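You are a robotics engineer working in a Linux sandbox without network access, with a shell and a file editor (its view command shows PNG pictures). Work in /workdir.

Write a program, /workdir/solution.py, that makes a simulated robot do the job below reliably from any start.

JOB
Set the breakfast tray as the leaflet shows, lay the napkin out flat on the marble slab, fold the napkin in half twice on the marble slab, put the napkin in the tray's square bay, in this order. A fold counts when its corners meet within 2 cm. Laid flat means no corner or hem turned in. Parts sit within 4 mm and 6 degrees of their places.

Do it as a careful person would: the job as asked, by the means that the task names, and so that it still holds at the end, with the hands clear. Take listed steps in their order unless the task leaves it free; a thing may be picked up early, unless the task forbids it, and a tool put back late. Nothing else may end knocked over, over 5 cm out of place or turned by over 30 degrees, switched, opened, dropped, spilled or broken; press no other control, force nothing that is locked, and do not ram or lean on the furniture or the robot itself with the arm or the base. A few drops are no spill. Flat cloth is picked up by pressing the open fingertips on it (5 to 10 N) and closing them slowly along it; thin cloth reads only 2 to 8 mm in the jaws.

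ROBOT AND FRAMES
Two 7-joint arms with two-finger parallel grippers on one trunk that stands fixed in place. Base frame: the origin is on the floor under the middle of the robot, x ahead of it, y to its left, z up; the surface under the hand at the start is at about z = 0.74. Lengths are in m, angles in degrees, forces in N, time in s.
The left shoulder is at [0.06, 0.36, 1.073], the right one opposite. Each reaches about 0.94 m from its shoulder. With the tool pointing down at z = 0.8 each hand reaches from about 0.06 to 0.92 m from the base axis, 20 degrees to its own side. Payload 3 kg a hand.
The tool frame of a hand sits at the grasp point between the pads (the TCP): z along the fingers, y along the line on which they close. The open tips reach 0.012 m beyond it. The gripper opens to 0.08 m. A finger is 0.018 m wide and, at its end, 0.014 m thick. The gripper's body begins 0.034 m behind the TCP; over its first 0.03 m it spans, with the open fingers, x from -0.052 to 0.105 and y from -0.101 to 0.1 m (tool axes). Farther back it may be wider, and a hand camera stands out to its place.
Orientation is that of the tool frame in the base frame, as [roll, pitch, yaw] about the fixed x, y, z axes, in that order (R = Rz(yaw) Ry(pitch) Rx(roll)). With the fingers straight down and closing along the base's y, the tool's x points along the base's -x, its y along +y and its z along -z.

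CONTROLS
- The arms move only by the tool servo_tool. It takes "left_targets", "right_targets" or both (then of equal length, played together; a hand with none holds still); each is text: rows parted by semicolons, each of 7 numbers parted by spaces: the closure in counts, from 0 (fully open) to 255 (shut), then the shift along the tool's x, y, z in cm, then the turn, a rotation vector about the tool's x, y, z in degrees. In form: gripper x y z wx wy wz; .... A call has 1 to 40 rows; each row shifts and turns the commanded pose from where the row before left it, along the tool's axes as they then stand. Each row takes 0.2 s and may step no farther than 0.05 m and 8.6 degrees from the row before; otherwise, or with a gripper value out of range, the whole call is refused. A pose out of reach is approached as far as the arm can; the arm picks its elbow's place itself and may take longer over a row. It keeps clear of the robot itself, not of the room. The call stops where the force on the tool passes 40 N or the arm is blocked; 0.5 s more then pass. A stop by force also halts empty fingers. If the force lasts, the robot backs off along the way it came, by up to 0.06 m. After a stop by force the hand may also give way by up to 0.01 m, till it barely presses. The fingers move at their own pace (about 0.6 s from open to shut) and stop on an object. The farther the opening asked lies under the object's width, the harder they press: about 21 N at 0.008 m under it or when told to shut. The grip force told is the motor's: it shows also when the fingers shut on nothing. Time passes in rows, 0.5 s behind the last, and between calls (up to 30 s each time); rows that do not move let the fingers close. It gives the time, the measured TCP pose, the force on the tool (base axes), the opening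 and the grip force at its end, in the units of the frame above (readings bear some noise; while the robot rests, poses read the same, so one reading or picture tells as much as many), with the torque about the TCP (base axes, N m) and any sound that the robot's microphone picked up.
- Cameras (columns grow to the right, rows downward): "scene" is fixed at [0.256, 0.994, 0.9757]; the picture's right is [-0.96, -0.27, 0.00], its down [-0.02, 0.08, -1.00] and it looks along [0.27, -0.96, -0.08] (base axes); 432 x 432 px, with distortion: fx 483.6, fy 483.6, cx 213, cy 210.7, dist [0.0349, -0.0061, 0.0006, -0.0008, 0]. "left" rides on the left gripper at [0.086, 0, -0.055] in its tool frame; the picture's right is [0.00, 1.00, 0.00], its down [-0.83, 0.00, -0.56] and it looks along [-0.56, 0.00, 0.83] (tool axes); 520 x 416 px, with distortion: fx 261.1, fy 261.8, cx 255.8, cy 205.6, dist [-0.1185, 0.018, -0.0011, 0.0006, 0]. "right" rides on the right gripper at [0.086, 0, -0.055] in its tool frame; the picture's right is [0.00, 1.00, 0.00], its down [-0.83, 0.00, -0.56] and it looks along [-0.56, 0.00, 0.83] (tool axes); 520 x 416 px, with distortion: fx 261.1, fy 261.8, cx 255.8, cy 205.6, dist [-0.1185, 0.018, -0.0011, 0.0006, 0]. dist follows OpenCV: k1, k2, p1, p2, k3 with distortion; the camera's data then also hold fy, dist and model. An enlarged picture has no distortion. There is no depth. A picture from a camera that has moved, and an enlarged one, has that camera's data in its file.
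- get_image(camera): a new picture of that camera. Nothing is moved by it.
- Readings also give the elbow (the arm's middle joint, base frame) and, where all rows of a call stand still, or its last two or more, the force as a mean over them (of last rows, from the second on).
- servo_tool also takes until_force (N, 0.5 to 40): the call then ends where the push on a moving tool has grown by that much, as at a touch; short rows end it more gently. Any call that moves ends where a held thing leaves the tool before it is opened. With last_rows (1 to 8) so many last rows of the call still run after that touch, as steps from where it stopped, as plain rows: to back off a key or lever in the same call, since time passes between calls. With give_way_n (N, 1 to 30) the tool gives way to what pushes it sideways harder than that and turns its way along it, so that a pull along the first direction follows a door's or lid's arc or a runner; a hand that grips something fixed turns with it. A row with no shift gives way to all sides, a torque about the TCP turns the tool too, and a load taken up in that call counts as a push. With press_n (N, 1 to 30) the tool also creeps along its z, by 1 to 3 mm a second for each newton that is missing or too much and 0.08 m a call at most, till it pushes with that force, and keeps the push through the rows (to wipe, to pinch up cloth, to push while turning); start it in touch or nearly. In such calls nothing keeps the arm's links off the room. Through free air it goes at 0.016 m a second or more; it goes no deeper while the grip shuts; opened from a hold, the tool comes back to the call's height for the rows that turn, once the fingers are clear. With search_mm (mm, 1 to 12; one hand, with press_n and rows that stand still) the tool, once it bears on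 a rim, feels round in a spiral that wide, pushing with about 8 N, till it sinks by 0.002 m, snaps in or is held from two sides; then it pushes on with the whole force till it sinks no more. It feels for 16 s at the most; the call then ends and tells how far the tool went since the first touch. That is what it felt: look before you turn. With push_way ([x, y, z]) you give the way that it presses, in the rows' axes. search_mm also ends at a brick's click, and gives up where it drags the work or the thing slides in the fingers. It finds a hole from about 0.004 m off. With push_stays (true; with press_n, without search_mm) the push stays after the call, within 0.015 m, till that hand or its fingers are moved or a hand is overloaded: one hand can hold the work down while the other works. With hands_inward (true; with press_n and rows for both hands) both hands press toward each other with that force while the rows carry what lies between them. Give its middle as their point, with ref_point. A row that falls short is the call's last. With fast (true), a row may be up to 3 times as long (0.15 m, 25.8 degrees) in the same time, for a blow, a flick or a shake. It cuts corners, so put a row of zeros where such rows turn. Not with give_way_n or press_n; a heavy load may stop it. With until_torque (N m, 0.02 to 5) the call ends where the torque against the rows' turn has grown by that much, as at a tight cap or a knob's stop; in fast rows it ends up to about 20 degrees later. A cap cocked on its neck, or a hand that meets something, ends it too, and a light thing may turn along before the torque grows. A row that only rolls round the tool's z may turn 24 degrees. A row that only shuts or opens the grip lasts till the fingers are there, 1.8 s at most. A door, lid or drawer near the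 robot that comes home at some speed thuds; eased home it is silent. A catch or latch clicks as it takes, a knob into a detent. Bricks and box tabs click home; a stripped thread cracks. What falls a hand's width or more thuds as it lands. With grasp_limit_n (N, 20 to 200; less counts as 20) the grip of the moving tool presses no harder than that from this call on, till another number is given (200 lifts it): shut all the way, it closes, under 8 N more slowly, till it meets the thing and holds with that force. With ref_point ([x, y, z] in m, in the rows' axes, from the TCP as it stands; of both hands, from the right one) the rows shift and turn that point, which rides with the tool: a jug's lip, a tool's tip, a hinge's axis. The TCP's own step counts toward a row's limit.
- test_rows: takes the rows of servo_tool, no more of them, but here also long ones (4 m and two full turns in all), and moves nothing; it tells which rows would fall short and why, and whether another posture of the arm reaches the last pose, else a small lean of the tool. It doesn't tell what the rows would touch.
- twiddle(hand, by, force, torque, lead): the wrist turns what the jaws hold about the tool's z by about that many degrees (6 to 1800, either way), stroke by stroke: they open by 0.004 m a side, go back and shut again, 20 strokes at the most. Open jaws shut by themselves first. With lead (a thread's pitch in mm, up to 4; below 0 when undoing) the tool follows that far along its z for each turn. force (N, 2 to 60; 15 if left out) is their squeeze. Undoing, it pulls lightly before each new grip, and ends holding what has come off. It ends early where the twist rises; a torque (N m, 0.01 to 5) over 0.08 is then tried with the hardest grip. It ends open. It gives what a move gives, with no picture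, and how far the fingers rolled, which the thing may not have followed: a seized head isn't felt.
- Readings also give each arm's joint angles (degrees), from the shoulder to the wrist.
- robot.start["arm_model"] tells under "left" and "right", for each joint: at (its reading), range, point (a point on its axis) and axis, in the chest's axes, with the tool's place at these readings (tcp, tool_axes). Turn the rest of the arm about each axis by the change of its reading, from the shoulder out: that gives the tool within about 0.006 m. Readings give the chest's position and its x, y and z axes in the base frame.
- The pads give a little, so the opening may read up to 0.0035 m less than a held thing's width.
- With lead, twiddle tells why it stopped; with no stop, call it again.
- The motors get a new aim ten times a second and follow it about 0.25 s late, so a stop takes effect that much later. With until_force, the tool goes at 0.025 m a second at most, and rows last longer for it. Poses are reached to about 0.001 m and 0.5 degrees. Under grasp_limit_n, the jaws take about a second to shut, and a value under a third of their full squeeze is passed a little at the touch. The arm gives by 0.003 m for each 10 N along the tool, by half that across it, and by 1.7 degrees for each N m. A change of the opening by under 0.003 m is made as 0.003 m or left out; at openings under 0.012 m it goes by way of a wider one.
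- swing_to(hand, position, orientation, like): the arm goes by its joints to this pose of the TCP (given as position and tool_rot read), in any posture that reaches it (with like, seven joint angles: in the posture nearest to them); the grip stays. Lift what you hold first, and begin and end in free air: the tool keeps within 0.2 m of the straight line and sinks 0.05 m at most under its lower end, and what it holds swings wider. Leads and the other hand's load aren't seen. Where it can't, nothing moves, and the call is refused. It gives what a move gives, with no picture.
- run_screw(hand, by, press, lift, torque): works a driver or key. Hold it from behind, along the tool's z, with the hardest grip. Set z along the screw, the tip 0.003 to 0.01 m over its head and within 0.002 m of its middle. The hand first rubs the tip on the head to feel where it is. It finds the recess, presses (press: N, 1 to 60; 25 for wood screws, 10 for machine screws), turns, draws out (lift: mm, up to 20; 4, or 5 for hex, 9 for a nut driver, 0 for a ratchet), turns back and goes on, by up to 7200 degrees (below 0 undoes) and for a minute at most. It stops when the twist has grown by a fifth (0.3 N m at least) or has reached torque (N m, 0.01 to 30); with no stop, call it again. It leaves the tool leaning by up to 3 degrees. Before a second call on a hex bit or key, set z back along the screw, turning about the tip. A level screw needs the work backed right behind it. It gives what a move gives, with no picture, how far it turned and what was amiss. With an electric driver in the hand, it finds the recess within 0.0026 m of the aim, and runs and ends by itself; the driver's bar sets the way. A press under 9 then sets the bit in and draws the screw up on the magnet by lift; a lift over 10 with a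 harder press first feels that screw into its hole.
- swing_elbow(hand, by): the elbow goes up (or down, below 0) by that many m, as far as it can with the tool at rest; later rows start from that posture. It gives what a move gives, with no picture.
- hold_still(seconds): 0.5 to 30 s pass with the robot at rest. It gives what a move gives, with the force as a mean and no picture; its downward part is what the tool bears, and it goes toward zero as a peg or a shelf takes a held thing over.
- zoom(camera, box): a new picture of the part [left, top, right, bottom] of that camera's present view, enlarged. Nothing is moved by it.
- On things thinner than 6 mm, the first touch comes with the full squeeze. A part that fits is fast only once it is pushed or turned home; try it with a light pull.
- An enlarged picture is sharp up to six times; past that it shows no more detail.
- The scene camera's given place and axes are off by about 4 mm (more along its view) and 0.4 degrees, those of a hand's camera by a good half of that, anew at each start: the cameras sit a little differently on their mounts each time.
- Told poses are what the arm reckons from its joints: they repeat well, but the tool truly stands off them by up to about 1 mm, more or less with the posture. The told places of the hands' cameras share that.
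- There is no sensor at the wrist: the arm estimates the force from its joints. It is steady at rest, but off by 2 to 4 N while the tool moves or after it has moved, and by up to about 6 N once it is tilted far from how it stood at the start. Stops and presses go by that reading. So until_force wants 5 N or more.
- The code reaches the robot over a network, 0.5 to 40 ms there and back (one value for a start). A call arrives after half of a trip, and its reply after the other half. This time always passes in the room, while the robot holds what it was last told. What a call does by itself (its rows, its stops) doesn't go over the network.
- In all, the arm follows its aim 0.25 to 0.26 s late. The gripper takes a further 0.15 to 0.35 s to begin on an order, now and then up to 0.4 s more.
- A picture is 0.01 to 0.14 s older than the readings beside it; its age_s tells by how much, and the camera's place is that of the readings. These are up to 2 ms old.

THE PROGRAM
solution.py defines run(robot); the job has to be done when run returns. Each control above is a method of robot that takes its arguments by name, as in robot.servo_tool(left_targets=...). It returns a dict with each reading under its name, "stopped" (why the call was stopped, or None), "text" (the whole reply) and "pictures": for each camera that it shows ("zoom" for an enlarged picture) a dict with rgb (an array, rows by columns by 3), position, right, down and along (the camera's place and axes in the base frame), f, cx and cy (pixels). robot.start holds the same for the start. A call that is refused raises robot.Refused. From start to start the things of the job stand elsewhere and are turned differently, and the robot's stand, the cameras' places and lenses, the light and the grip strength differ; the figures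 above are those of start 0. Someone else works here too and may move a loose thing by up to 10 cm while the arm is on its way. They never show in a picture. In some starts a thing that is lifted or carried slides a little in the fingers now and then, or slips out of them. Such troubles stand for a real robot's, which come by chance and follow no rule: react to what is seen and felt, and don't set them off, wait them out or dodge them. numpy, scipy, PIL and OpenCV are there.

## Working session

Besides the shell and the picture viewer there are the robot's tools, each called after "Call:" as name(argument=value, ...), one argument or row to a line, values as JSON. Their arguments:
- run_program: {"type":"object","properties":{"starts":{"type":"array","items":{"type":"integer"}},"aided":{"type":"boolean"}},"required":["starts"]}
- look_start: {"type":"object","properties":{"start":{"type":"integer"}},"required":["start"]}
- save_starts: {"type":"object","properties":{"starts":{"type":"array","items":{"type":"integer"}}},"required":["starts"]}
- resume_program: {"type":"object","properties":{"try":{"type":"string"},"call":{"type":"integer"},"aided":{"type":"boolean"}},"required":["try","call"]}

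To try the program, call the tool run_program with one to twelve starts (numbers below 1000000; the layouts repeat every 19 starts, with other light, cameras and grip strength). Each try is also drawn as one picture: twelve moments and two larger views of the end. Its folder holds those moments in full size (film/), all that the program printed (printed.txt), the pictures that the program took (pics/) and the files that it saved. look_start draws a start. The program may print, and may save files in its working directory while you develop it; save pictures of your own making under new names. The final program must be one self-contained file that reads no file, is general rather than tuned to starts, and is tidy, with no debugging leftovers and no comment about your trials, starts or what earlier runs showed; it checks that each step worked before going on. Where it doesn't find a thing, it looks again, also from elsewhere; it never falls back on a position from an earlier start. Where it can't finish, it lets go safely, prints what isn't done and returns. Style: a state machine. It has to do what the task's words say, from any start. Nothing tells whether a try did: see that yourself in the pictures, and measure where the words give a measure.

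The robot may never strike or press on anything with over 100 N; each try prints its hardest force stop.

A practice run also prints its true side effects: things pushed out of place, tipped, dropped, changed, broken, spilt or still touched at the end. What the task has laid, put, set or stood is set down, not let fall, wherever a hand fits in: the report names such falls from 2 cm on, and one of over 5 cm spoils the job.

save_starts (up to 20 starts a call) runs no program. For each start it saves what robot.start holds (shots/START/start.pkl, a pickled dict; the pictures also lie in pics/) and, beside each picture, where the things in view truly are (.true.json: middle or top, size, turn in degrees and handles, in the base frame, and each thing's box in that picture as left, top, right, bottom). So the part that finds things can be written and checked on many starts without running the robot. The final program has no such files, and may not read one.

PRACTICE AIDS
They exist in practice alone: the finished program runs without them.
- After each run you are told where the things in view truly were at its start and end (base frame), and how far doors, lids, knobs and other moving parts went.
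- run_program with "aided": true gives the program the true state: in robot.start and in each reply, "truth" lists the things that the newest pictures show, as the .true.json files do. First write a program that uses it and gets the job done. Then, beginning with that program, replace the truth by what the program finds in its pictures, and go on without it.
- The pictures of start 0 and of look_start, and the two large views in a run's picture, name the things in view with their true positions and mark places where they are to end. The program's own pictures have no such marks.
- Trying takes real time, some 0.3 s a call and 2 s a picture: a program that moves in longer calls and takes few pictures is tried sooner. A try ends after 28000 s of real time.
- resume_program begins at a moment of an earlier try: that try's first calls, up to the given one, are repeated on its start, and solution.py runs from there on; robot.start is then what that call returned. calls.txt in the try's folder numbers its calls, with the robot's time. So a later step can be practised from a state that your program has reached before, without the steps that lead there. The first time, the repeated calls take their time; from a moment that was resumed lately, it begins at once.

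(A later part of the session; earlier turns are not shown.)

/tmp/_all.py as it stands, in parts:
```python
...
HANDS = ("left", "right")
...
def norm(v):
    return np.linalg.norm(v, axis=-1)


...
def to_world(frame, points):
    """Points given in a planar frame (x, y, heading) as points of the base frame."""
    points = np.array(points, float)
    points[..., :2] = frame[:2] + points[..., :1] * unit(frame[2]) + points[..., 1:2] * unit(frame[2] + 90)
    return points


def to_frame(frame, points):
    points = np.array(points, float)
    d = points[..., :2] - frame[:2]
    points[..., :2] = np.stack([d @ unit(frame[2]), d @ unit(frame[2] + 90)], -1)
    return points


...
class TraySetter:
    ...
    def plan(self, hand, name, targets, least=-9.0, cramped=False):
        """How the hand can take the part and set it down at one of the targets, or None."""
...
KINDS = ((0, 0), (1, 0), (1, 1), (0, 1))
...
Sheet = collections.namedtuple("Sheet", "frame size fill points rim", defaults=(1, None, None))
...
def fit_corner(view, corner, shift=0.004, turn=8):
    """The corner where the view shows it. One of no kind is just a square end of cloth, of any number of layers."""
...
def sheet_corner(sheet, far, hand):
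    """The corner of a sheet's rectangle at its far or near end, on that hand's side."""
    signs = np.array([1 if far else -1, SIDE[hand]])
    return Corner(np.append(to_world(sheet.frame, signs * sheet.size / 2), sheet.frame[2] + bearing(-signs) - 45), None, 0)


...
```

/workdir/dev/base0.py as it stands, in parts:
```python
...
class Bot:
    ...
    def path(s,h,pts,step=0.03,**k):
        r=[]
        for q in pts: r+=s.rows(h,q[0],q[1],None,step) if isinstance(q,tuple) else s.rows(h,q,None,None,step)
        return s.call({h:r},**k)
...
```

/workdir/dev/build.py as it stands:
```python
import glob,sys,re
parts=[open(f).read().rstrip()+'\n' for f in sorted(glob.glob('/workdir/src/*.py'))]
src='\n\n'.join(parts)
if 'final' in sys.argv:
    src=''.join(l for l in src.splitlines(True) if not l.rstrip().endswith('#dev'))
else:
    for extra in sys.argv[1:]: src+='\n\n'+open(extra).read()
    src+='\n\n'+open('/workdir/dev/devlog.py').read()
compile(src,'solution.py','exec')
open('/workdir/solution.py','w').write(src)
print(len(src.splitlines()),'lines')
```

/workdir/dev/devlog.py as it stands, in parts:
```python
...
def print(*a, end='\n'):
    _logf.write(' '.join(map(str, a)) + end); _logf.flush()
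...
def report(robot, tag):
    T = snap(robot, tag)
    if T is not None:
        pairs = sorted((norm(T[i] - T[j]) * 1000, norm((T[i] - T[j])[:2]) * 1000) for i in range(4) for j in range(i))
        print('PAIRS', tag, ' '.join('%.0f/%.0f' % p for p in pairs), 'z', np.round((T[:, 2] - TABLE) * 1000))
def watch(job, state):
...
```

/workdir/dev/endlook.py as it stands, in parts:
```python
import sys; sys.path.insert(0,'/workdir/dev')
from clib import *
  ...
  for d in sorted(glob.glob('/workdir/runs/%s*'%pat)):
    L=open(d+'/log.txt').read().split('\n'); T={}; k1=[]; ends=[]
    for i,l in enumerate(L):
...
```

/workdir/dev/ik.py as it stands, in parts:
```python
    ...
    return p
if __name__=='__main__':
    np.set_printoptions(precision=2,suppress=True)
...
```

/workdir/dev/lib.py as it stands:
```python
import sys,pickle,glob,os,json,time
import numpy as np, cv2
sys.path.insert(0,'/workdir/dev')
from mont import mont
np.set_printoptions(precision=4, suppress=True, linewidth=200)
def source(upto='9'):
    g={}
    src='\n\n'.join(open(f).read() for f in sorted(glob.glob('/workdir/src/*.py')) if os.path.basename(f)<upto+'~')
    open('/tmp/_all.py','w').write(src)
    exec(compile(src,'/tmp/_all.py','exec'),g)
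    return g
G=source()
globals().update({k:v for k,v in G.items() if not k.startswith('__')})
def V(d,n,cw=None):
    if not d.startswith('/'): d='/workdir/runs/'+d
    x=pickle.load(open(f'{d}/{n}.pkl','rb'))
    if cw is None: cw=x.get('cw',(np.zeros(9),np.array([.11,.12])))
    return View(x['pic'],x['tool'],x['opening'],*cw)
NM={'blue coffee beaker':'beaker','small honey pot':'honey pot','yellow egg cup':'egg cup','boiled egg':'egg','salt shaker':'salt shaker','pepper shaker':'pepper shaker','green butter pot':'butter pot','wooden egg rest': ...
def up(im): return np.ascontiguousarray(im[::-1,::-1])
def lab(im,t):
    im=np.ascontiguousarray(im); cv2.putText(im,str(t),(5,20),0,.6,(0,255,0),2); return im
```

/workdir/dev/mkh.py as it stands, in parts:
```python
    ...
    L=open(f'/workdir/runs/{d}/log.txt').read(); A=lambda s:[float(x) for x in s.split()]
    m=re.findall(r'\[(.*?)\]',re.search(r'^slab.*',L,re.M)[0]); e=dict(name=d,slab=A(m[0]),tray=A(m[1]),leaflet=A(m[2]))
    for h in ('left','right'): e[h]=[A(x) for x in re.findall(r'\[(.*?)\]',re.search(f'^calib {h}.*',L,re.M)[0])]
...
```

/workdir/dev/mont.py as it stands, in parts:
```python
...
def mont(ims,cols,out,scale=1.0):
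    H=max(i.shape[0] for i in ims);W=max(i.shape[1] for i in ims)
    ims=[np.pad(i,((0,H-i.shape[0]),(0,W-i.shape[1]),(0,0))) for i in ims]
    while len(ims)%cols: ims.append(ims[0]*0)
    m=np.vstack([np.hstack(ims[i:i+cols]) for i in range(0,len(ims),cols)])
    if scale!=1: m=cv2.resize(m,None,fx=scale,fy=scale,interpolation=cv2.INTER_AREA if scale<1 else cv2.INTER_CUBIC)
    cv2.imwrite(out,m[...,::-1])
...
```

View /workdir/view/a.png

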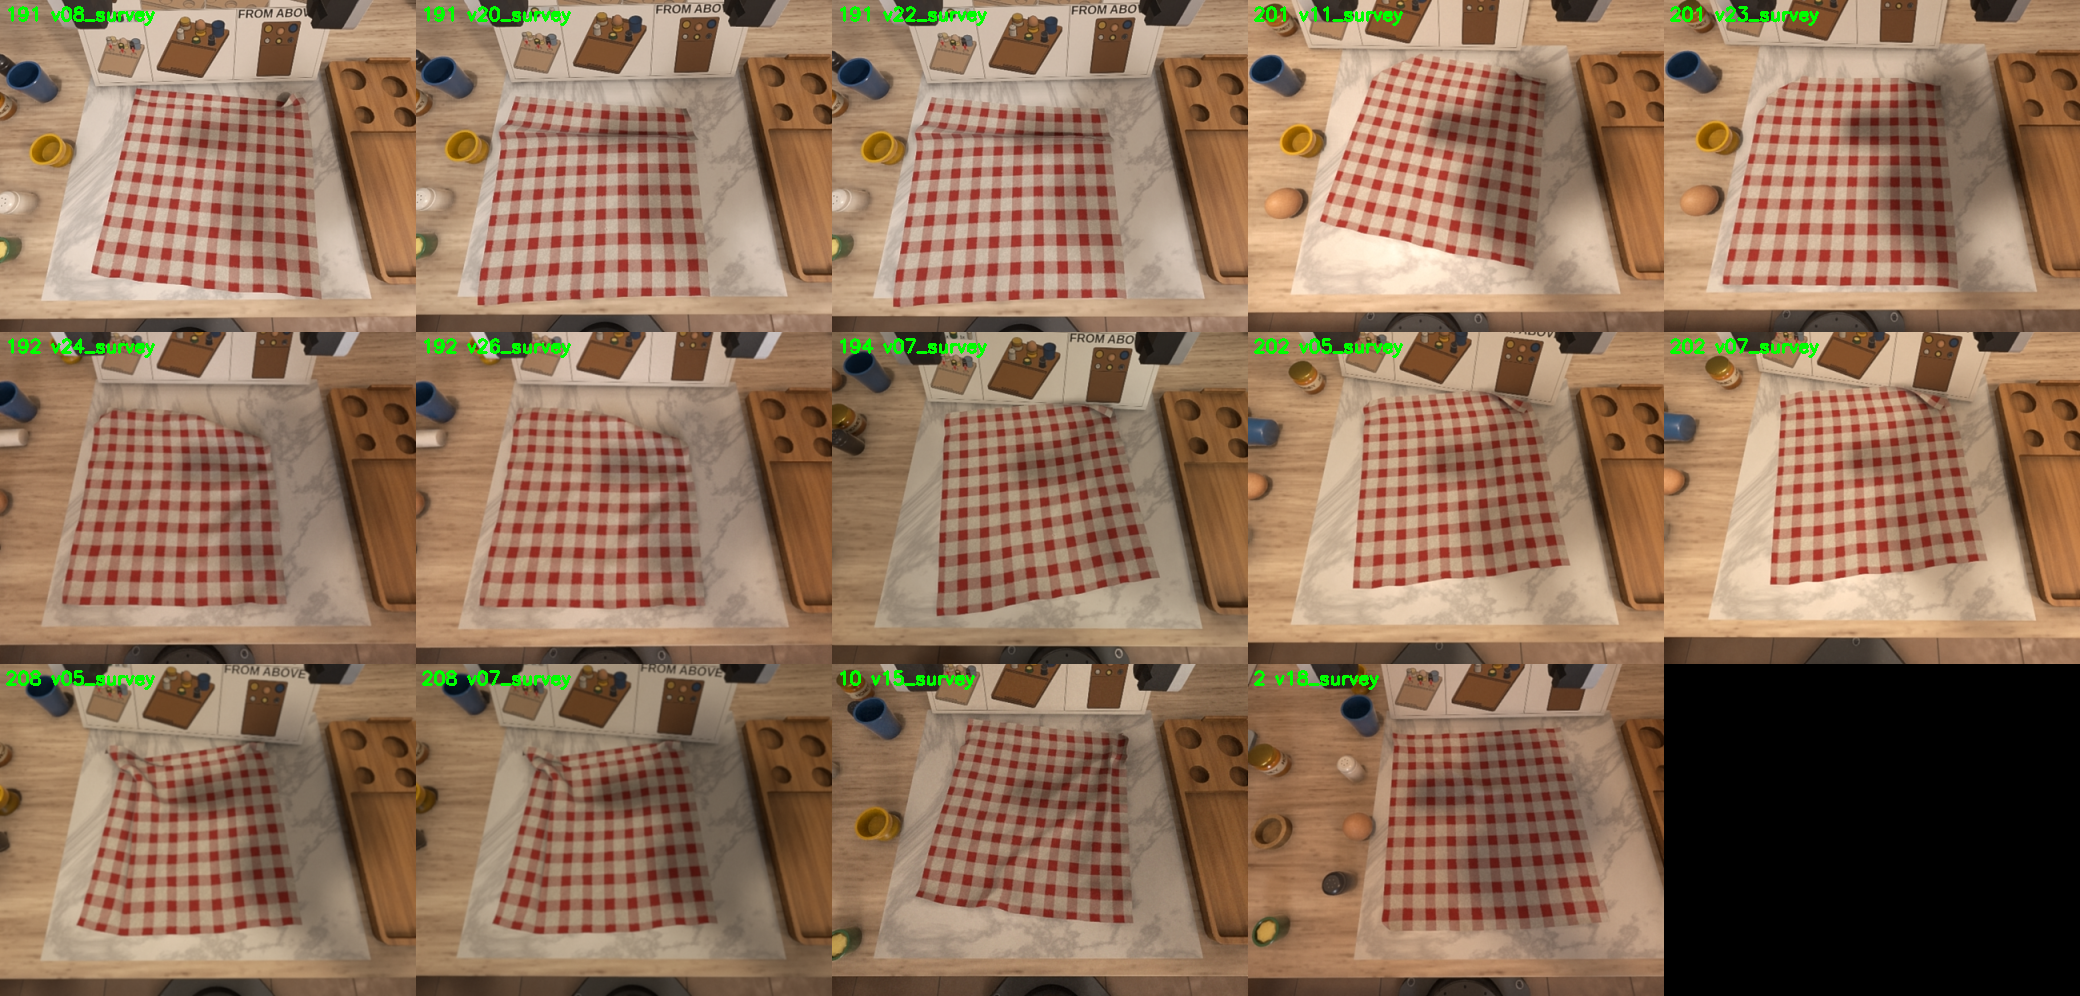

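```bash
cd /workdir; cat dev/clib.py dev/endlook.py; cat > dev/foldset.py <<'E'
import sys; sys.path.insert(0,'/workdir/dev')
from clib import *
import re, ast
def dataset(pat='0[45][0-9]'):
    out=[]
    for d in sorted(glob.glob(f'/workdir/runs/{pat}_start*')):
        if not os.path.exists(d+'/log.txt') or d.split('/')[-1][:3]<'049': continue
        L=open(d+'/log.txt').read().split('\n'); T=None; S=None
        for i,l in enumerate(L):
            if l.startswith('slab'): S=np.array([float(x) for x in re.search(r'\[(.*?)\]',l).group(1).split()])
            m=re.match(r'NAP (\w+) (\[\[.*\]\])',l)
            if m: tag=m.group(1); T=np.array(ast.literal_eval(m.group(2)))
            m=re.match(r'  (v\d+) *$',l)
            if m and T is not None and os.path.exists(f'{d}/{m.group(1)}_survey.pkl') and L[i+1].startswith('  sheet (') and tag[-1] in '12':
                sh=[float(x) for x in re.findall(r'-?\d+\.\d*(?:e-?\d+)?',L[i+1].replace('float64',''))]
                out.append(dict(d=d,v=m.group(1)+'_survey',tag=tag,T=T,S=S,sheet=sh))
    return out
if __name__=='__main__':
    for r in dataset():
        if r['tag'][:4] in('FOLD','STOW'):
            T=r['T']; p=sorted((norm(T[i]-T[j])*1000,norm((T[i]-T[j])[:2])*1000) for i in range(4) for j in range(i))
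            print(r['d'][-12:],r['v'],r['tag'],['%.0f/%.0f'%x for x in (p[:2] if r['tag'][-1]=='1' else p[-1:])],np.round(np.array(r['sheet'][3:5])*1000),r['sheet'][5])
E
python3 dev/foldset.py
```

```text
import sys; sys.path.insert(0,'/workdir/dev')
from lib import *
def P(f,white=(.11,.12)):
    pic=json.load(open(f+'.json')); pic['rgb']=cv2.imread(f+'.png')[...,::-1]
    return View(pic,pose((0,0),3,0),.08,np.zeros(9),np.array(white))
def plan(v,c,half=.27,res=.0012,corners=(),pts=(),z=.742,txt=''):
    g=make_grid(np.array(c[:2])-half,np.array(c[:2])+half,res)[::-1,::-1]
    im=np.ascontiguousarray(v.sample(v.rgb,v.project(lift(g,z))))
    px=lambda p:(int(round((g[0,0,1]-p[1])/res)),int(round((g[0,0,0]-p[0])/res)))
    for k in corners:
        a,b,d=to_world(k.frame,[[.05,0],[0,0],[0,.05]])
        col=(0,255,0) if k.score>.7 else (0,128,255)
        cv2.line(im,px(a),px(b),col,1);cv2.line(im,px(b),px(d),col,1); cv2.putText(im,'%d%d %.2f'%(*k.kind,k.score),px(b),0,.45,col,1)
    for p in pts: cv2.circle(im,px(p),3,(255,255,0),1)
    return lab(im,txt)
import sys; sys.path.insert(0,'/workdir/dev')
from clib import *
import re
np.set_printoptions(precision=0,suppress=True,linewidth=200)
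for pat in sys.argv[1:]:
  for d in sorted(glob.glob('/workdir/runs/%s*'%pat)):
    L=open(d+'/log.txt').read().split('\n'); T={}; k1=[]; ends=[]
    for i,l in enumerate(L):
        m=re.match(r'NAP (\S+) (\[\[.*\]\])',l)
        if m:
            T[m[1]]=np.array(eval(m[2]))
            if m[1]=='k1': k1=[int(re.match(r'  v(\d+)',x)[1]) for x in L[i+1:i+3] if x.startswith('  v')]
            if m[1]=='end': ends=[int(x[3:]) for x in L[i+1:i+8] if re.match(r'  v\d+$',x)][:2]
            if m[1] in('FOLD1','FOLD2') and len(k1)==2:
                far=[i for i in range(4) if T['k1'][i,2]<.77]
                out=[]
                for a,b in zip(k1,ends):
                    c=Corner(*pickle.load(open(f'{d}/c{a:02d}.pkl','rb'))[0])
                    j=min(far,key=lambda i:norm(T['k1'][i,:2]-c.frame[:2]))
                    e=fit_corner(V(d,f'v{b:02d}_end'),c._replace(frame=c.frame+[.012,0,0]),.024,6)
                    out.append('k1err %s moved %s seen %s %.2f later %s'%((c.frame[:2]-T['k1'][j,:2])*1000,(T['end']-T['k1'])[j,:2]*1000,(e.frame-c.frame)[:2]*1000,e.score,(T[m[1]]-T['end'])[j,:2]*1000))
                print(d[-3:],m[1],' | '.join(out))
s/049_start1 v26_survey FOLD1 ['9/9', '12/11'] [332. 164.] 0.942
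s/049_start1 v44_survey FOLD2 ['18/18'] [168. 167.] 0.939
s/049_start1 v54_survey STOW2 ['24/20'] [164. 168.] 0.884
/049_start10 v57_survey FOLD1 ['5/3', '8/8'] [332. 162.] 0.92
/049_start10 v77_survey FOLD2 ['16/16'] [167. 166.] 0.914
/049_start15 v29_survey FOLD1 ['43/41', '47/47'] [330. 163.] 0.963
/049_start15 v45_survey FOLD2 ['159/159'] [165. 176.] 0.902
/049_start15 v57_survey STOW2 ['88/88'] [170. 180.] 0.85
s/049_start3 v25_survey FOLD1 ['11/10', '13/13'] [331. 164.] 0.93
s/049_start3 v41_survey FOLD2 ['19/19'] [164. 171.] 0.932
s/049_start3 v84_survey FOLD1 ['4/4', '8/5'] [333. 164.] 0.938
s/049_start4 v47_survey FOLD1 ['17/16', '22/20'] [327. 164.] 0.96
s/049_start4 v63_survey FOLD2 ['20/17'] [169. 169.] 0.941
s/049_start5 v55_survey FOLD1 ['6/3', '18/17'] [332. 162.] 0.939
s/049_start5 v79_survey FOLD2 ['22/22'] [167. 166.] 0.932
053_start191 v48_survey FOLD1 ['3/3', '13/12'] [335. 162.] 0.942
053_start191 v68_survey FOLD2 ['9/7'] [164. 167.] 0.928
053_start191 v80_survey STOW2 ['8/6'] [170. 171.] 0.942
053_start192 v33_survey FOLD1 ['10/10', '22/20'] [333. 168.] 0.918
053_start192 v53_survey FOLD2 ['192/192'] [165. 174.] 0.931
053_start192 v67_survey STOW2 ['188/188'] [174. 168.] 0.936
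053_start193 v45_survey FOLD1 ['12/12', '15/12'] [331. 166.] 0.932
053_start193 v63_survey FOLD2 ['24/24'] [163. 172.] 0.938
053_start193 v75_survey STOW2 ['17/17'] [174. 171.] 0.927
053_start194 v27_survey FOLD1 ['10/10', '12/10'] [329. 165.] 0.945
053_start194 v47_survey FOLD2 ['12/12'] [163. 167.] 0.94
053_start194 v59_survey STOW2 ['24/24'] [172. 177.] 0.922
053_start195 v31_survey FOLD1 ['4/4', '7/1'] [329. 164.] 0.958
053_start195 v51_survey FOLD2 ['12/11'] [164. 171.] 0.934
053_start195 v63_survey STOW2 ['16/16'] [176. 174.] 0.908
053_start196 v26_survey FOLD1 ['5/4', '5/5'] [330. 166.] 0.939
053_start196 v46_survey FOLD2 ['9/9'] [166. 168.] 0.93
053_start196 v58_survey STOW2 ['8/8'] [172. 168.] 0.933
053_start197 v25_survey FOLD1 ['3/1', '6/6'] [332. 162.] 0.943
053_start197 v45_survey FOLD2 ['8/7'] [161. 166.] 0.946
053_start197 v57_survey STOW2 ['17/17'] [168. 171.] 0.944
053_start198 v25_survey FOLD1 ['15/15', '17/16'] [334. 166.] 0.933
053_start198 v43_survey FOLD2 ['20/20'] [162. 171.] 0.924
053_start198 v55_survey STOW2 ['25/25'] [168. 184.] 0.897
053_start200 v25_survey FOLD1 ['13/7', '24/23'] [332. 165.] 0.936
053_start200 v45_survey FOLD2 ['27/27'] [168. 169.] 0.92
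053_start200 v57_survey STOW2 ['34/34'] [186. 186.] 0.817
053_start201 v49_survey FOLD1 ['24/23', '25/25'] [335. 163.] 0.935
053_start201 v75_survey FOLD2 ['29/28'] [164. 169.] 0.91
053_start201 v87_survey STOW2 ['23/23'] [204. 172.] 0.781
053_start205 v37_survey FOLD1 ['6/6', '20/18'] [334. 165.] 0.931
053_start205 v55_survey FOLD2 ['200/200'] [165. 167.] 0.938
053_start205 v67_survey STOW2 ['201/200'] [167. 174.] 0.945
054_start190 v31_survey FOLD1 ['4/4', '11/11'] [334. 165.] 0.945
054_start190 v51_survey FOLD2 ['17/15'] [160. 172.] 0.941
054_start190 v63_survey STOW2 ['15/15'] [173. 167.] 0.932
054_start191 v28_survey FOLD1 ['8/8', '9/5'] [331. 165.] 0.942
054_start191 v50_survey FOLD2 ['11/9'] [164. 166.] 0.939
054_start191 v62_survey STOW2 ['11/8'] [170. 168.] 0.945
054_start192 v56_survey FOLD1 ['5/4', '6/6'] [334. 162.] 0.919
054_start192 v76_survey FOLD2 ['7/7'] [166. 165.] 0.927
054_start193 v25_survey FOLD1 ['3/3', '7/7'] [330. 164.] 0.937
054_start193 v45_survey FOLD2 ['13/13'] [162. 167.] 0.931
054_start193 v57_survey STOW2 ['16/15'] [168. 170.] 0.925
054_start194 v25_survey FOLD1 ['2/2', '14/5'] [329. 164.] 0.941
054_start194 v48_survey FOLD2 ['13/13'] [165. 165.] 0.928
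054_start194 v60_survey STOW2 ['17/15'] [165. 171.] 0.933
054_start199 v25_survey FOLD1 ['4/4', '7/7'] [330. 161.] 0.937
054_start199 v45_survey FOLD2 ['9/9'] [164. 165.] 0.928
054_start199 v57_survey STOW2 ['11/11'] [165. 170.] 0.944
054_start200 v25_survey FOLD1 ['3/3', '9/6'] [330. 164.] 0.945
054_start200 v45_survey FOLD2 ['15/14'] [162. 170.] 0.944
054_start200 v57_survey STOW2 ['13/11'] [170. 166.] 0.941
054_start202 v45_survey FOLD1 ['19/19', '24/24'] [328. 174.] 0.955
054_start202 v65_survey FOLD2 ['28/28'] [165. 180.] 0.942
054_start202 v77_survey STOW2 ['36/35'] [183. 169.] 0.928
054_start205 v31_survey FOLD1 ['5/4', '13/13'] [334. 164.] 0.937
054_start205 v49_survey FOLD2 ['12/12'] [162. 164.] 0.934
054_start205 v61_survey STOW2 ['8/8'] [167. 169.] 0.944
054_start207 v45_survey FOLD1 ['5/5', '16/11'] [334. 166.] 0.934
054_start207 v65_survey FOLD2 ['16/16'] [162. 174.] 0.934
054_start207 v77_survey STOW2 ['16/16'] [177. 168.] 0.926
054_start208 v33_survey FOLD1 ['5/2', '28/26'] [333. 165.] 0.935
054_start208 v51_survey FOLD2 ['13/10'] [163. 169.] 0.924
054_start208 v63_survey STOW2 ['10/4'] [170. 166.] 0.932
```

```bash
cd /workdir; cat > dev/t_fv.py <<'E'
import sys; sys.path.insert(0,'/workdir/dev')
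from foldset import *
want=sys.argv[2:]; ims=[]
for r in dataset():
    if r['tag']==sys.argv[1] and any(r['d'].endswith(w.replace(':','_start')) for w in want):
        v=V(r['d'],r['v']); c=to_world(r['S'],r['sheet'][:2])
        ims.append(plan(v,c,.19 if r['tag'][-1]=='1' else .12,.0006 if r['tag'][-1]=='1' else .0005,pts=r['T'][:,:2],z=.745,txt=r['d'][-12:])[(130 if r['tag'][-1]=='1' else 0):(520 if r['tag'][-1]=='1' else 999)])
        lab(ims[-1],r['d'][-12:])
mont(ims,3 if sys.argv[1][-1]=='1' else 4,'/workdir/view/a.png')
E
python3 dev/t_fv.py FOLD1 049:15 049:4 053:192 053:200 053:201 053:205 054:202 054:208 054:207 054:199 054:194 053:196
```

```text
(no output)
```

View /workdir/view/a.png

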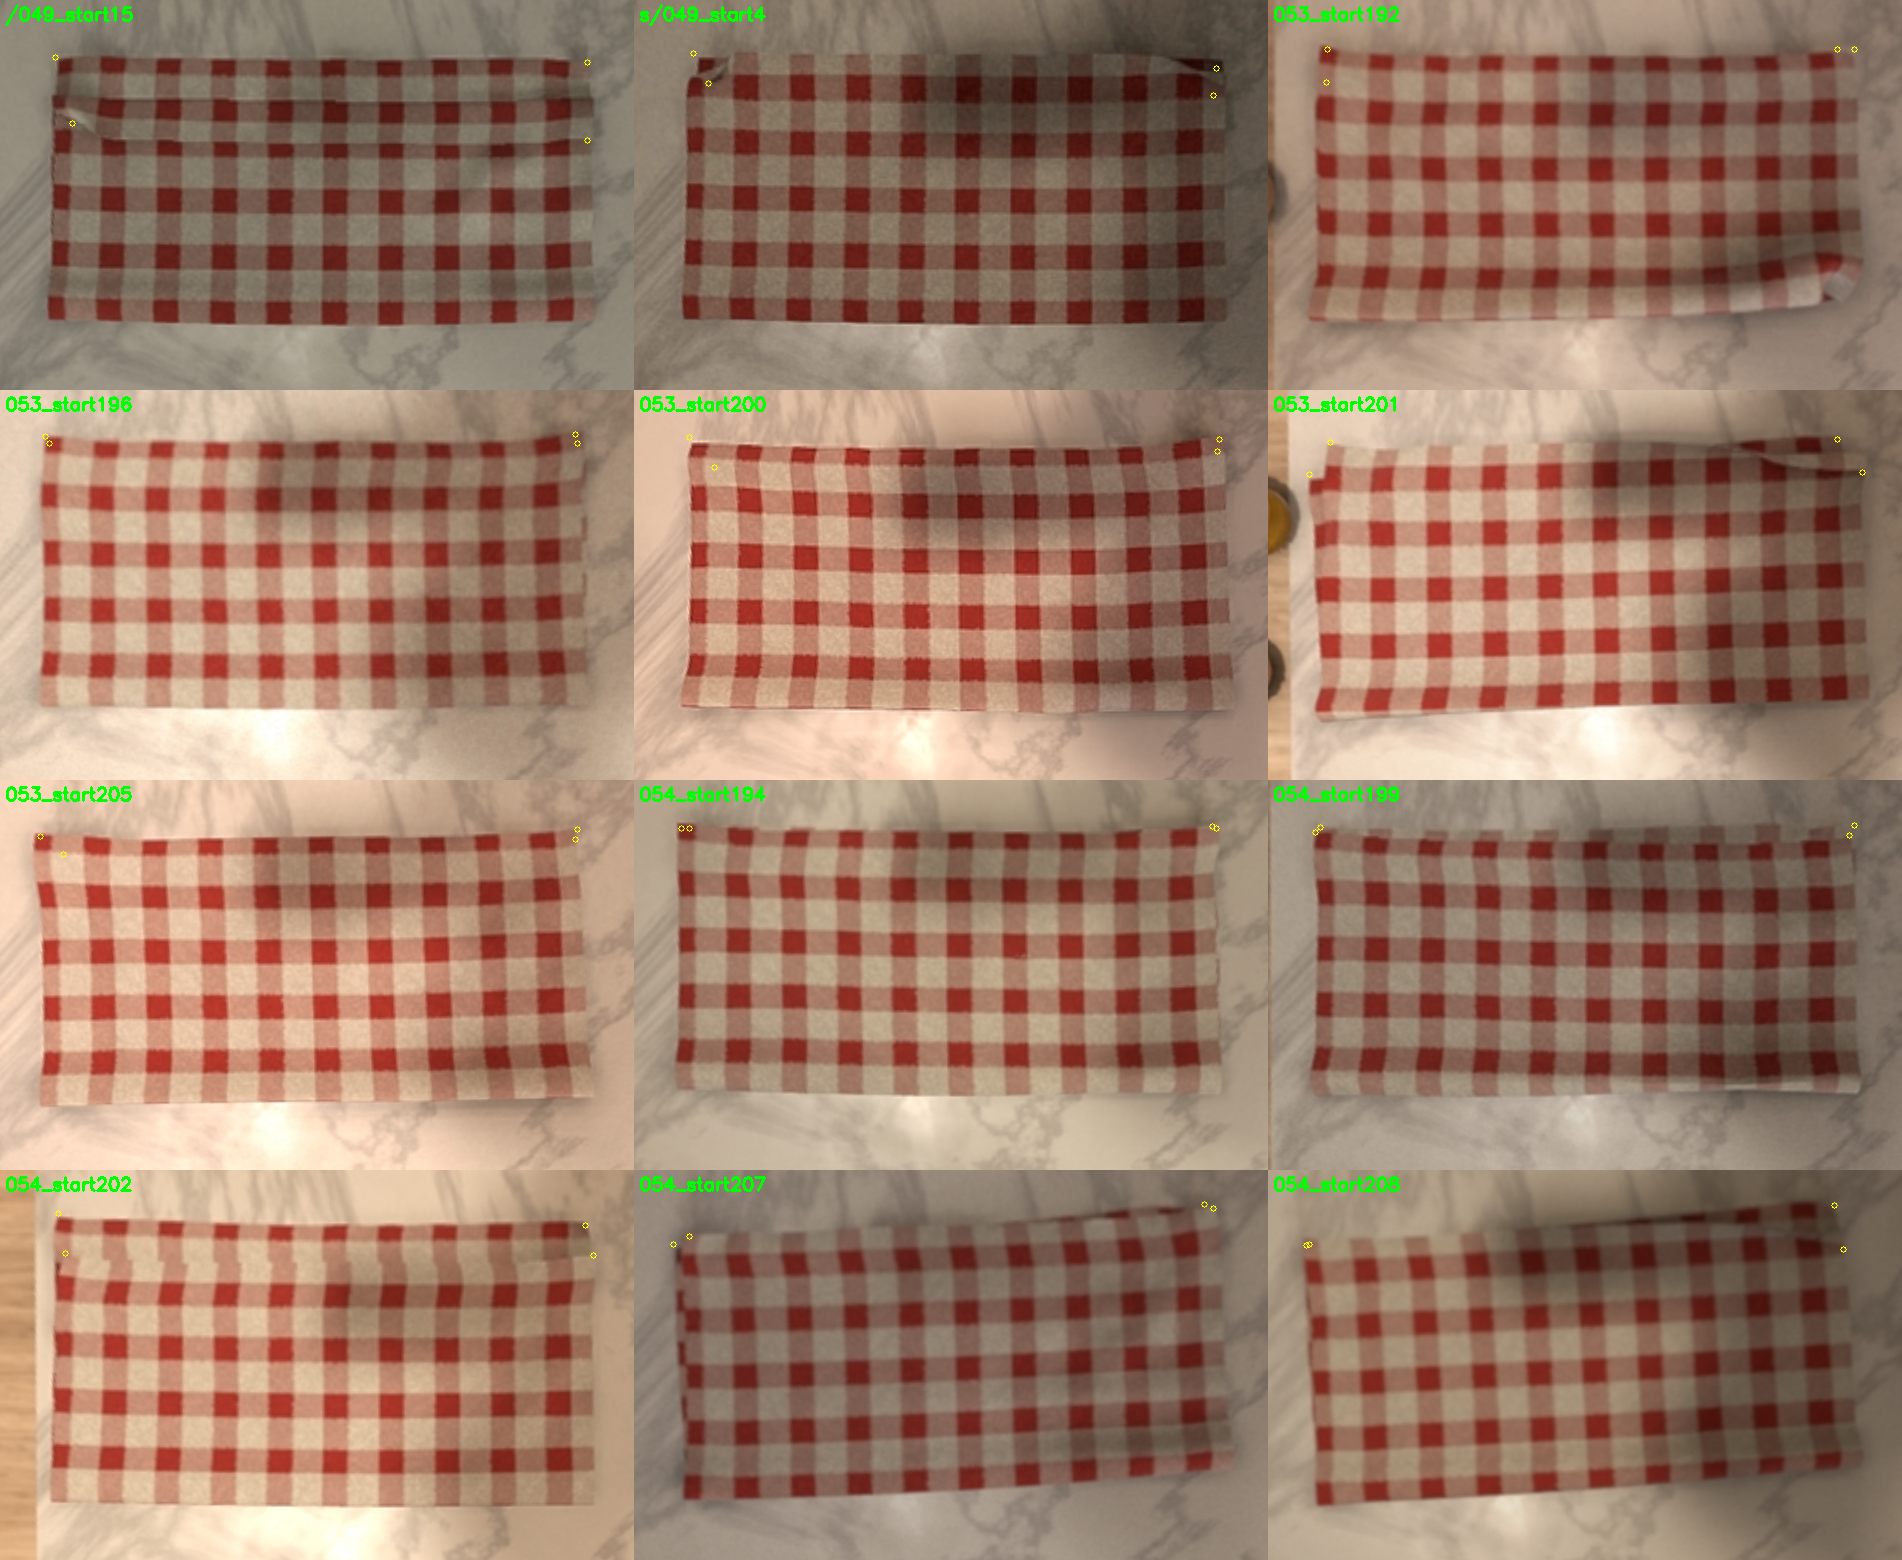

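```bash
cd /workdir; python3 - <<'E'
import glob,re
for d in sorted(glob.glob('runs/05[34]_start*')):
    L=open(d+'/log.txt').read().split('\n'); out=[]; tag=None
    for l in L:
        m=re.match(r'NAP (\w+)',l)
        if m: tag=m[1]
        if l.startswith('== ') and l.split()[1] in('FOLD','STOW','HANG_OUT'): out.append('| '+l.split()[1][0])
        if l.startswith('  intool') and tag in('shut','taut'): out.append(tag[0]+l.split()[1][0]+'%.1f'%(float(l.split()[2])*1000))
        if l.startswith('PAIRS FOLD1'): out.append('['+' '.join(l.split()[2:4])+']')
        if l.startswith('PAIRS FOLD2'): out.append('['+l.split()[7]+']')
    print(d[5:],' '.join(out))
E
cat > dev/t_fc.py <<'E'
import sys; sys.path.insert(0,'/workdir/dev')
from foldset import *
for r in dataset():
    if r['tag']=='FOLD1':
        v=V(r['d'],r['v']); S=r['S']; sh=r['sheet']; T=r['T']
        sheet=Sheet(np.append(to_world(S,sh[:2]),sh[2]+90),np.array(sh[3:5][::-1]))
        out=[]
        for h in HANDS:
            g=sheet_corner(sheet,True,h)
            c=max((fit_corner(v,g._replace(kind=k),.014,8) for k in KINDS),key=lambda c:c.score)
            near=T[np.argsort(norm(T[:,:2]-g.frame[:2]))[:2]]
            out.append('%s gap %2.0f/%2.0f score %.2f off %s'%(h[0],norm(near[0]-near[1])*1000,norm((near[0]-near[1])[:2])*1000,c.score,np.round(to_frame(g.frame,c.frame[:2])*1000)))
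        print(r['d'][-12:],' | '.join(out))
E
python3 dev/build.py; python3 dev/t_fc.py
```

```text
053_start190 | H | H | H | H | H | H | H | H | H | H | H | H
053_start191 | H sl1.8 sr1.8 tl1.8 tr1.8 | F sl8.6 sr1.8 tl8.5 tr1.8 [3/3 13/12] | F sl2.6 sr2.2 tl2.4 tr2.2 [9/7] | S sl25.8 sr3.7
053_start192 | F sl2.0 sr1.8 tl1.8 tr1.8 [10/10 22/20] | F sl1.8 sr2.5 tl1.8 tr2.3 [192/192] | S sl25.7 sr4.1
053_start193 | F sl9.0 sr1.6 tl2.0 tr1.6 [12/12 15/12] | F sl2.3 sr3.1 tl2.0 tr2.0 [24/24] | S sl26.1 sr3.1
053_start194 | F sl1.8 sr1.8 tl1.8 tr1.8 [10/10 12/10] | F sl3.1 sr2.4 tl2.2 tr2.4 [12/12] | S sl26.2 sr2.9
053_start195 | F sl1.8 sr1.8 tl1.8 tr1.8 [4/4 7/1] | F sl3.6 sr2.4 tl2.4 tr2.1 [12/11] | S sl26.1 sr4.5
053_start196 | F sl1.6 sr1.8 tl1.6 tr1.8 [5/4 5/5] | F sl3.0 sr2.8 tl2.2 tr2.4 [9/9] | S sl25.8 sr4.4
053_start197 | F sl1.9 sr1.9 tl1.7 tr1.9 [3/1 6/6] | F sl3.1 sr2.6 tl2.4 tr2.4 [8/7] | S sl26.2 sr2.7
053_start198 | F sl1.7 sr1.9 tl1.7 tr1.9 [15/15 17/16] | F sl1.9 sr2.4 tl1.9 tr2.2 [20/20] | S sl25.9 sr2.6
053_start200 | F sl1.8 sr1.8 tl1.8 tr1.8 [13/7 24/23] | F sl2.2 sr2.9 tl1.8 tr2.5 [27/27] | S sl25.9 sr2.9
053_start201 | H sl1.5 sr1.8 tl1.5 tr1.8 | F sl2.0 sr2.2 tl1.8 tr2.2 [24/23 25/25] | F sl2.2 sr2.4 tl2.2 tr2.4 [29/28] | S sl26.4 sr6.2
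053_start205 | H sl2.0 sr2.0 tl2.0 tr2.0 | F sl1.6 sr1.6 tl1.6 tr1.6 [6/6 20/18] | F sl2.0 sr3.2 tl2.0 tr2.4 [200/200] | S sl26.4 sr10.4
054_start190 | F sl1.9 sr2.2 tl1.9 tr1.9 [4/4 11/11] | F sl2.2 sr1.9 tl1.9 tr1.9 [17/15] | S sl25.4 sr3.0
054_start191 | F sl1.8 sr1.8 tl1.8 tr1.8 [8/8 9/5] | F sl2.2 sr2.1 tl2.2 tr2.1 [11/9] | S sl26.2 sr3.0
054_start192 | H sl1.8 sr1.8 tl1.8 tr1.6 | F sl1.8 sr1.8 tl1.8 tr1.8 [5/4 6/6] | F sl2.3 sr2.2 tl2.2 tr2.2 [7/7] | S sl25.9 sr9.9
054_start193 | F sl1.6 sr2.0 tl1.6 tr1.6 [3/3 7/7] | F sl1.6 sr2.0 tl1.6 tr2.0 [13/13] | S sl26.1 sr2.7
054_start194 | F sl1.8 sr1.8 tl1.8 tr1.8 [2/2 14/5] | F sl2.2 sr2.4 tl2.2 tr2.4 [13/13] | S sl25.5 sr10.1
054_start199 | F sl1.8 sr1.8 tl1.6 tr1.8 [4/4 7/7] | F sl2.1 sr2.3 tl2.1 tr2.3 [9/9] | S sl26.0 sr10.1
054_start200 | F sl1.8 sr1.8 tl1.8 tr1.8 [3/3 9/6] | F sl2.5 sr2.2 tl2.2 tr2.2 [15/14] | S sl25.9 sr5.0
054_start202 | H sl1.6 sr1.6 tl1.6 tr1.6 | F sl1.6 sr2.1 tl1.6 tr1.8 [19/19 24/24] | F sl1.8 sr2.3 tl1.8 tr2.3 [28/28] | S sl26.0 sr8.3
054_start203 | H sl1.9 sr2.3 tl1.9 tr1.9
054_start205 | F sl2.0 sr1.6 tl1.6 tr1.6 [5/4 13/13] | F sl2.4 sr2.8 tl2.4 tr2.4 [12/12] | S sl26.4 sr2.8
054_start207 | H sl2.0 sr1.8 tl1.9 tr1.8 | F sl1.9 sr1.8 tl1.9 tr1.8 [5/5 16/11] | F sl2.3 sr2.4 tl2.3 tr2.3 [16/16] | S sl26.2 sr3.8
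054_start208 | F sl1.8 sr1.8 tl1.8 tr2.0 [5/2 28/26] | F sl2.2 sr2.0 tl2.2 tr2.0 [13/10] | S sl25.7 sr3.1
2299 lines
s/049_start1 l gap 12/11 score 0.92 off [-1.  7.] | r gap  9/ 9 score 0.94 off [ 1. -1.]
/049_start10 l gap  8/ 8 score 0.89 off [3. 4.] | r gap  5/ 3 score 0.82 off [14.  5.]
/049_start15 l gap 43/41 score 0.74 off [1. 7.] | r gap 47/47 score 0.83 off [3. 0.]
s/049_start3 l gap 13/13 score 0.85 off [-9. -6.] | r gap 11/10 score 0.93 off [ 7. -3.]
s/049_start3 l gap  8/ 5 score 0.95 off [-2.  8.] | r gap  4/ 4 score 0.95 off [ 7. -4.]
s/049_start4 l gap 22/20 score 0.91 off [3. 5.] | r gap 17/16 score 0.93 off [1. 2.]
s/049_start5 l gap  6/ 3 score 0.94 off [1. 5.] | r gap 18/17 score 0.86 off [11. -9.]
053_start191 l gap 13/12 score 0.89 off [-2.  3.] | r gap  3/ 3 score 0.96 off [ 9. -6.]
053_start192 l gap 22/20 score 0.92 off [2. 6.] | r gap 10/10 score 0.97 off [6. 1.]
053_start193 l gap 12/12 score 0.82 off [  1. -17.] | r gap 15/12 score 0.94 off [13.  3.]
053_start194 l gap 12/10 score 0.94 off [-3. -1.] | r gap 10/10 score 0.96 off [ 7. -2.]
053_start195 l gap  7/ 1 score 0.96 off [6. 2.] | r gap  4/ 4 score 0.97 off [3. 6.]
053_start196 l gap  5/ 4 score 0.95 off [-3.  2.] | r gap  5/ 5 score 0.89 off [ 7. -3.]
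053_start197 l gap  6/ 6 score 0.93 off [0. 5.] | r gap  3/ 1 score 0.97 off [ 6. -1.]
053_start198 l gap 17/16 score 0.88 off [4. 2.] | r gap 15/15 score 0.86 off [12. -1.]
053_start200 l gap 24/23 score 0.94 off [-0.  9.] | r gap 13/ 7 score 0.93 off [ 4. -0.]
053_start201 l gap 24/23 score 0.83 off [-1. -3.] | r gap 25/25 score 0.69 off [2. 1.]
053_start205 l gap 20/18 score 0.88 off [ 2. -2.] | r gap  6/ 6 score 0.97 off [12. -0.]
054_start190 l gap 11/11 score 0.83 off [ 3. -5.] | r gap  4/ 4 score 0.84 off [4. 5.]
054_start191 l gap  9/ 5 score 0.92 off [-1.  1.] | r gap  8/ 8 score 0.97 off [ 7. -2.]
054_start192 l gap  5/ 4 score 0.86 off [3. 7.] | r gap  6/ 6 score 0.96 off [9. 2.]
054_start193 l gap  3/ 3 score 0.92 off [ 2. -7.] | r gap  7/ 7 score 0.92 off [15.  2.]
054_start194 l gap 14/ 5 score 0.95 off [-3. -1.] | r gap  2/ 2 score 0.94 off [ 7. -3.]
054_start199 l gap  4/ 4 score 0.91 off [-2.  3.] | r gap  7/ 7 score 0.84 off [6. 3.]
054_start200 l gap  9/ 6 score 0.96 off [-1.  7.] | r gap  3/ 3 score 0.95 off [ 2. -0.]
054_start202 l gap 24/24 score 0.77 off [-6.  5.] | r gap 19/19 score 0.79 off [ 3. -8.]
054_start205 l gap 13/13 score 0.86 off [-2.  4.] | r gap  5/ 4 score 0.95 off [6. 1.]
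054_start207 l gap 16/11 score 0.87 off [-1.  7.] | r gap  5/ 5 score 0.80 off [3. 5.]
054_start208 l gap  5/ 2 score 0.93 off [0. 3.] | r gap 28/26 score 0.73 off [ 9. -4.]
```

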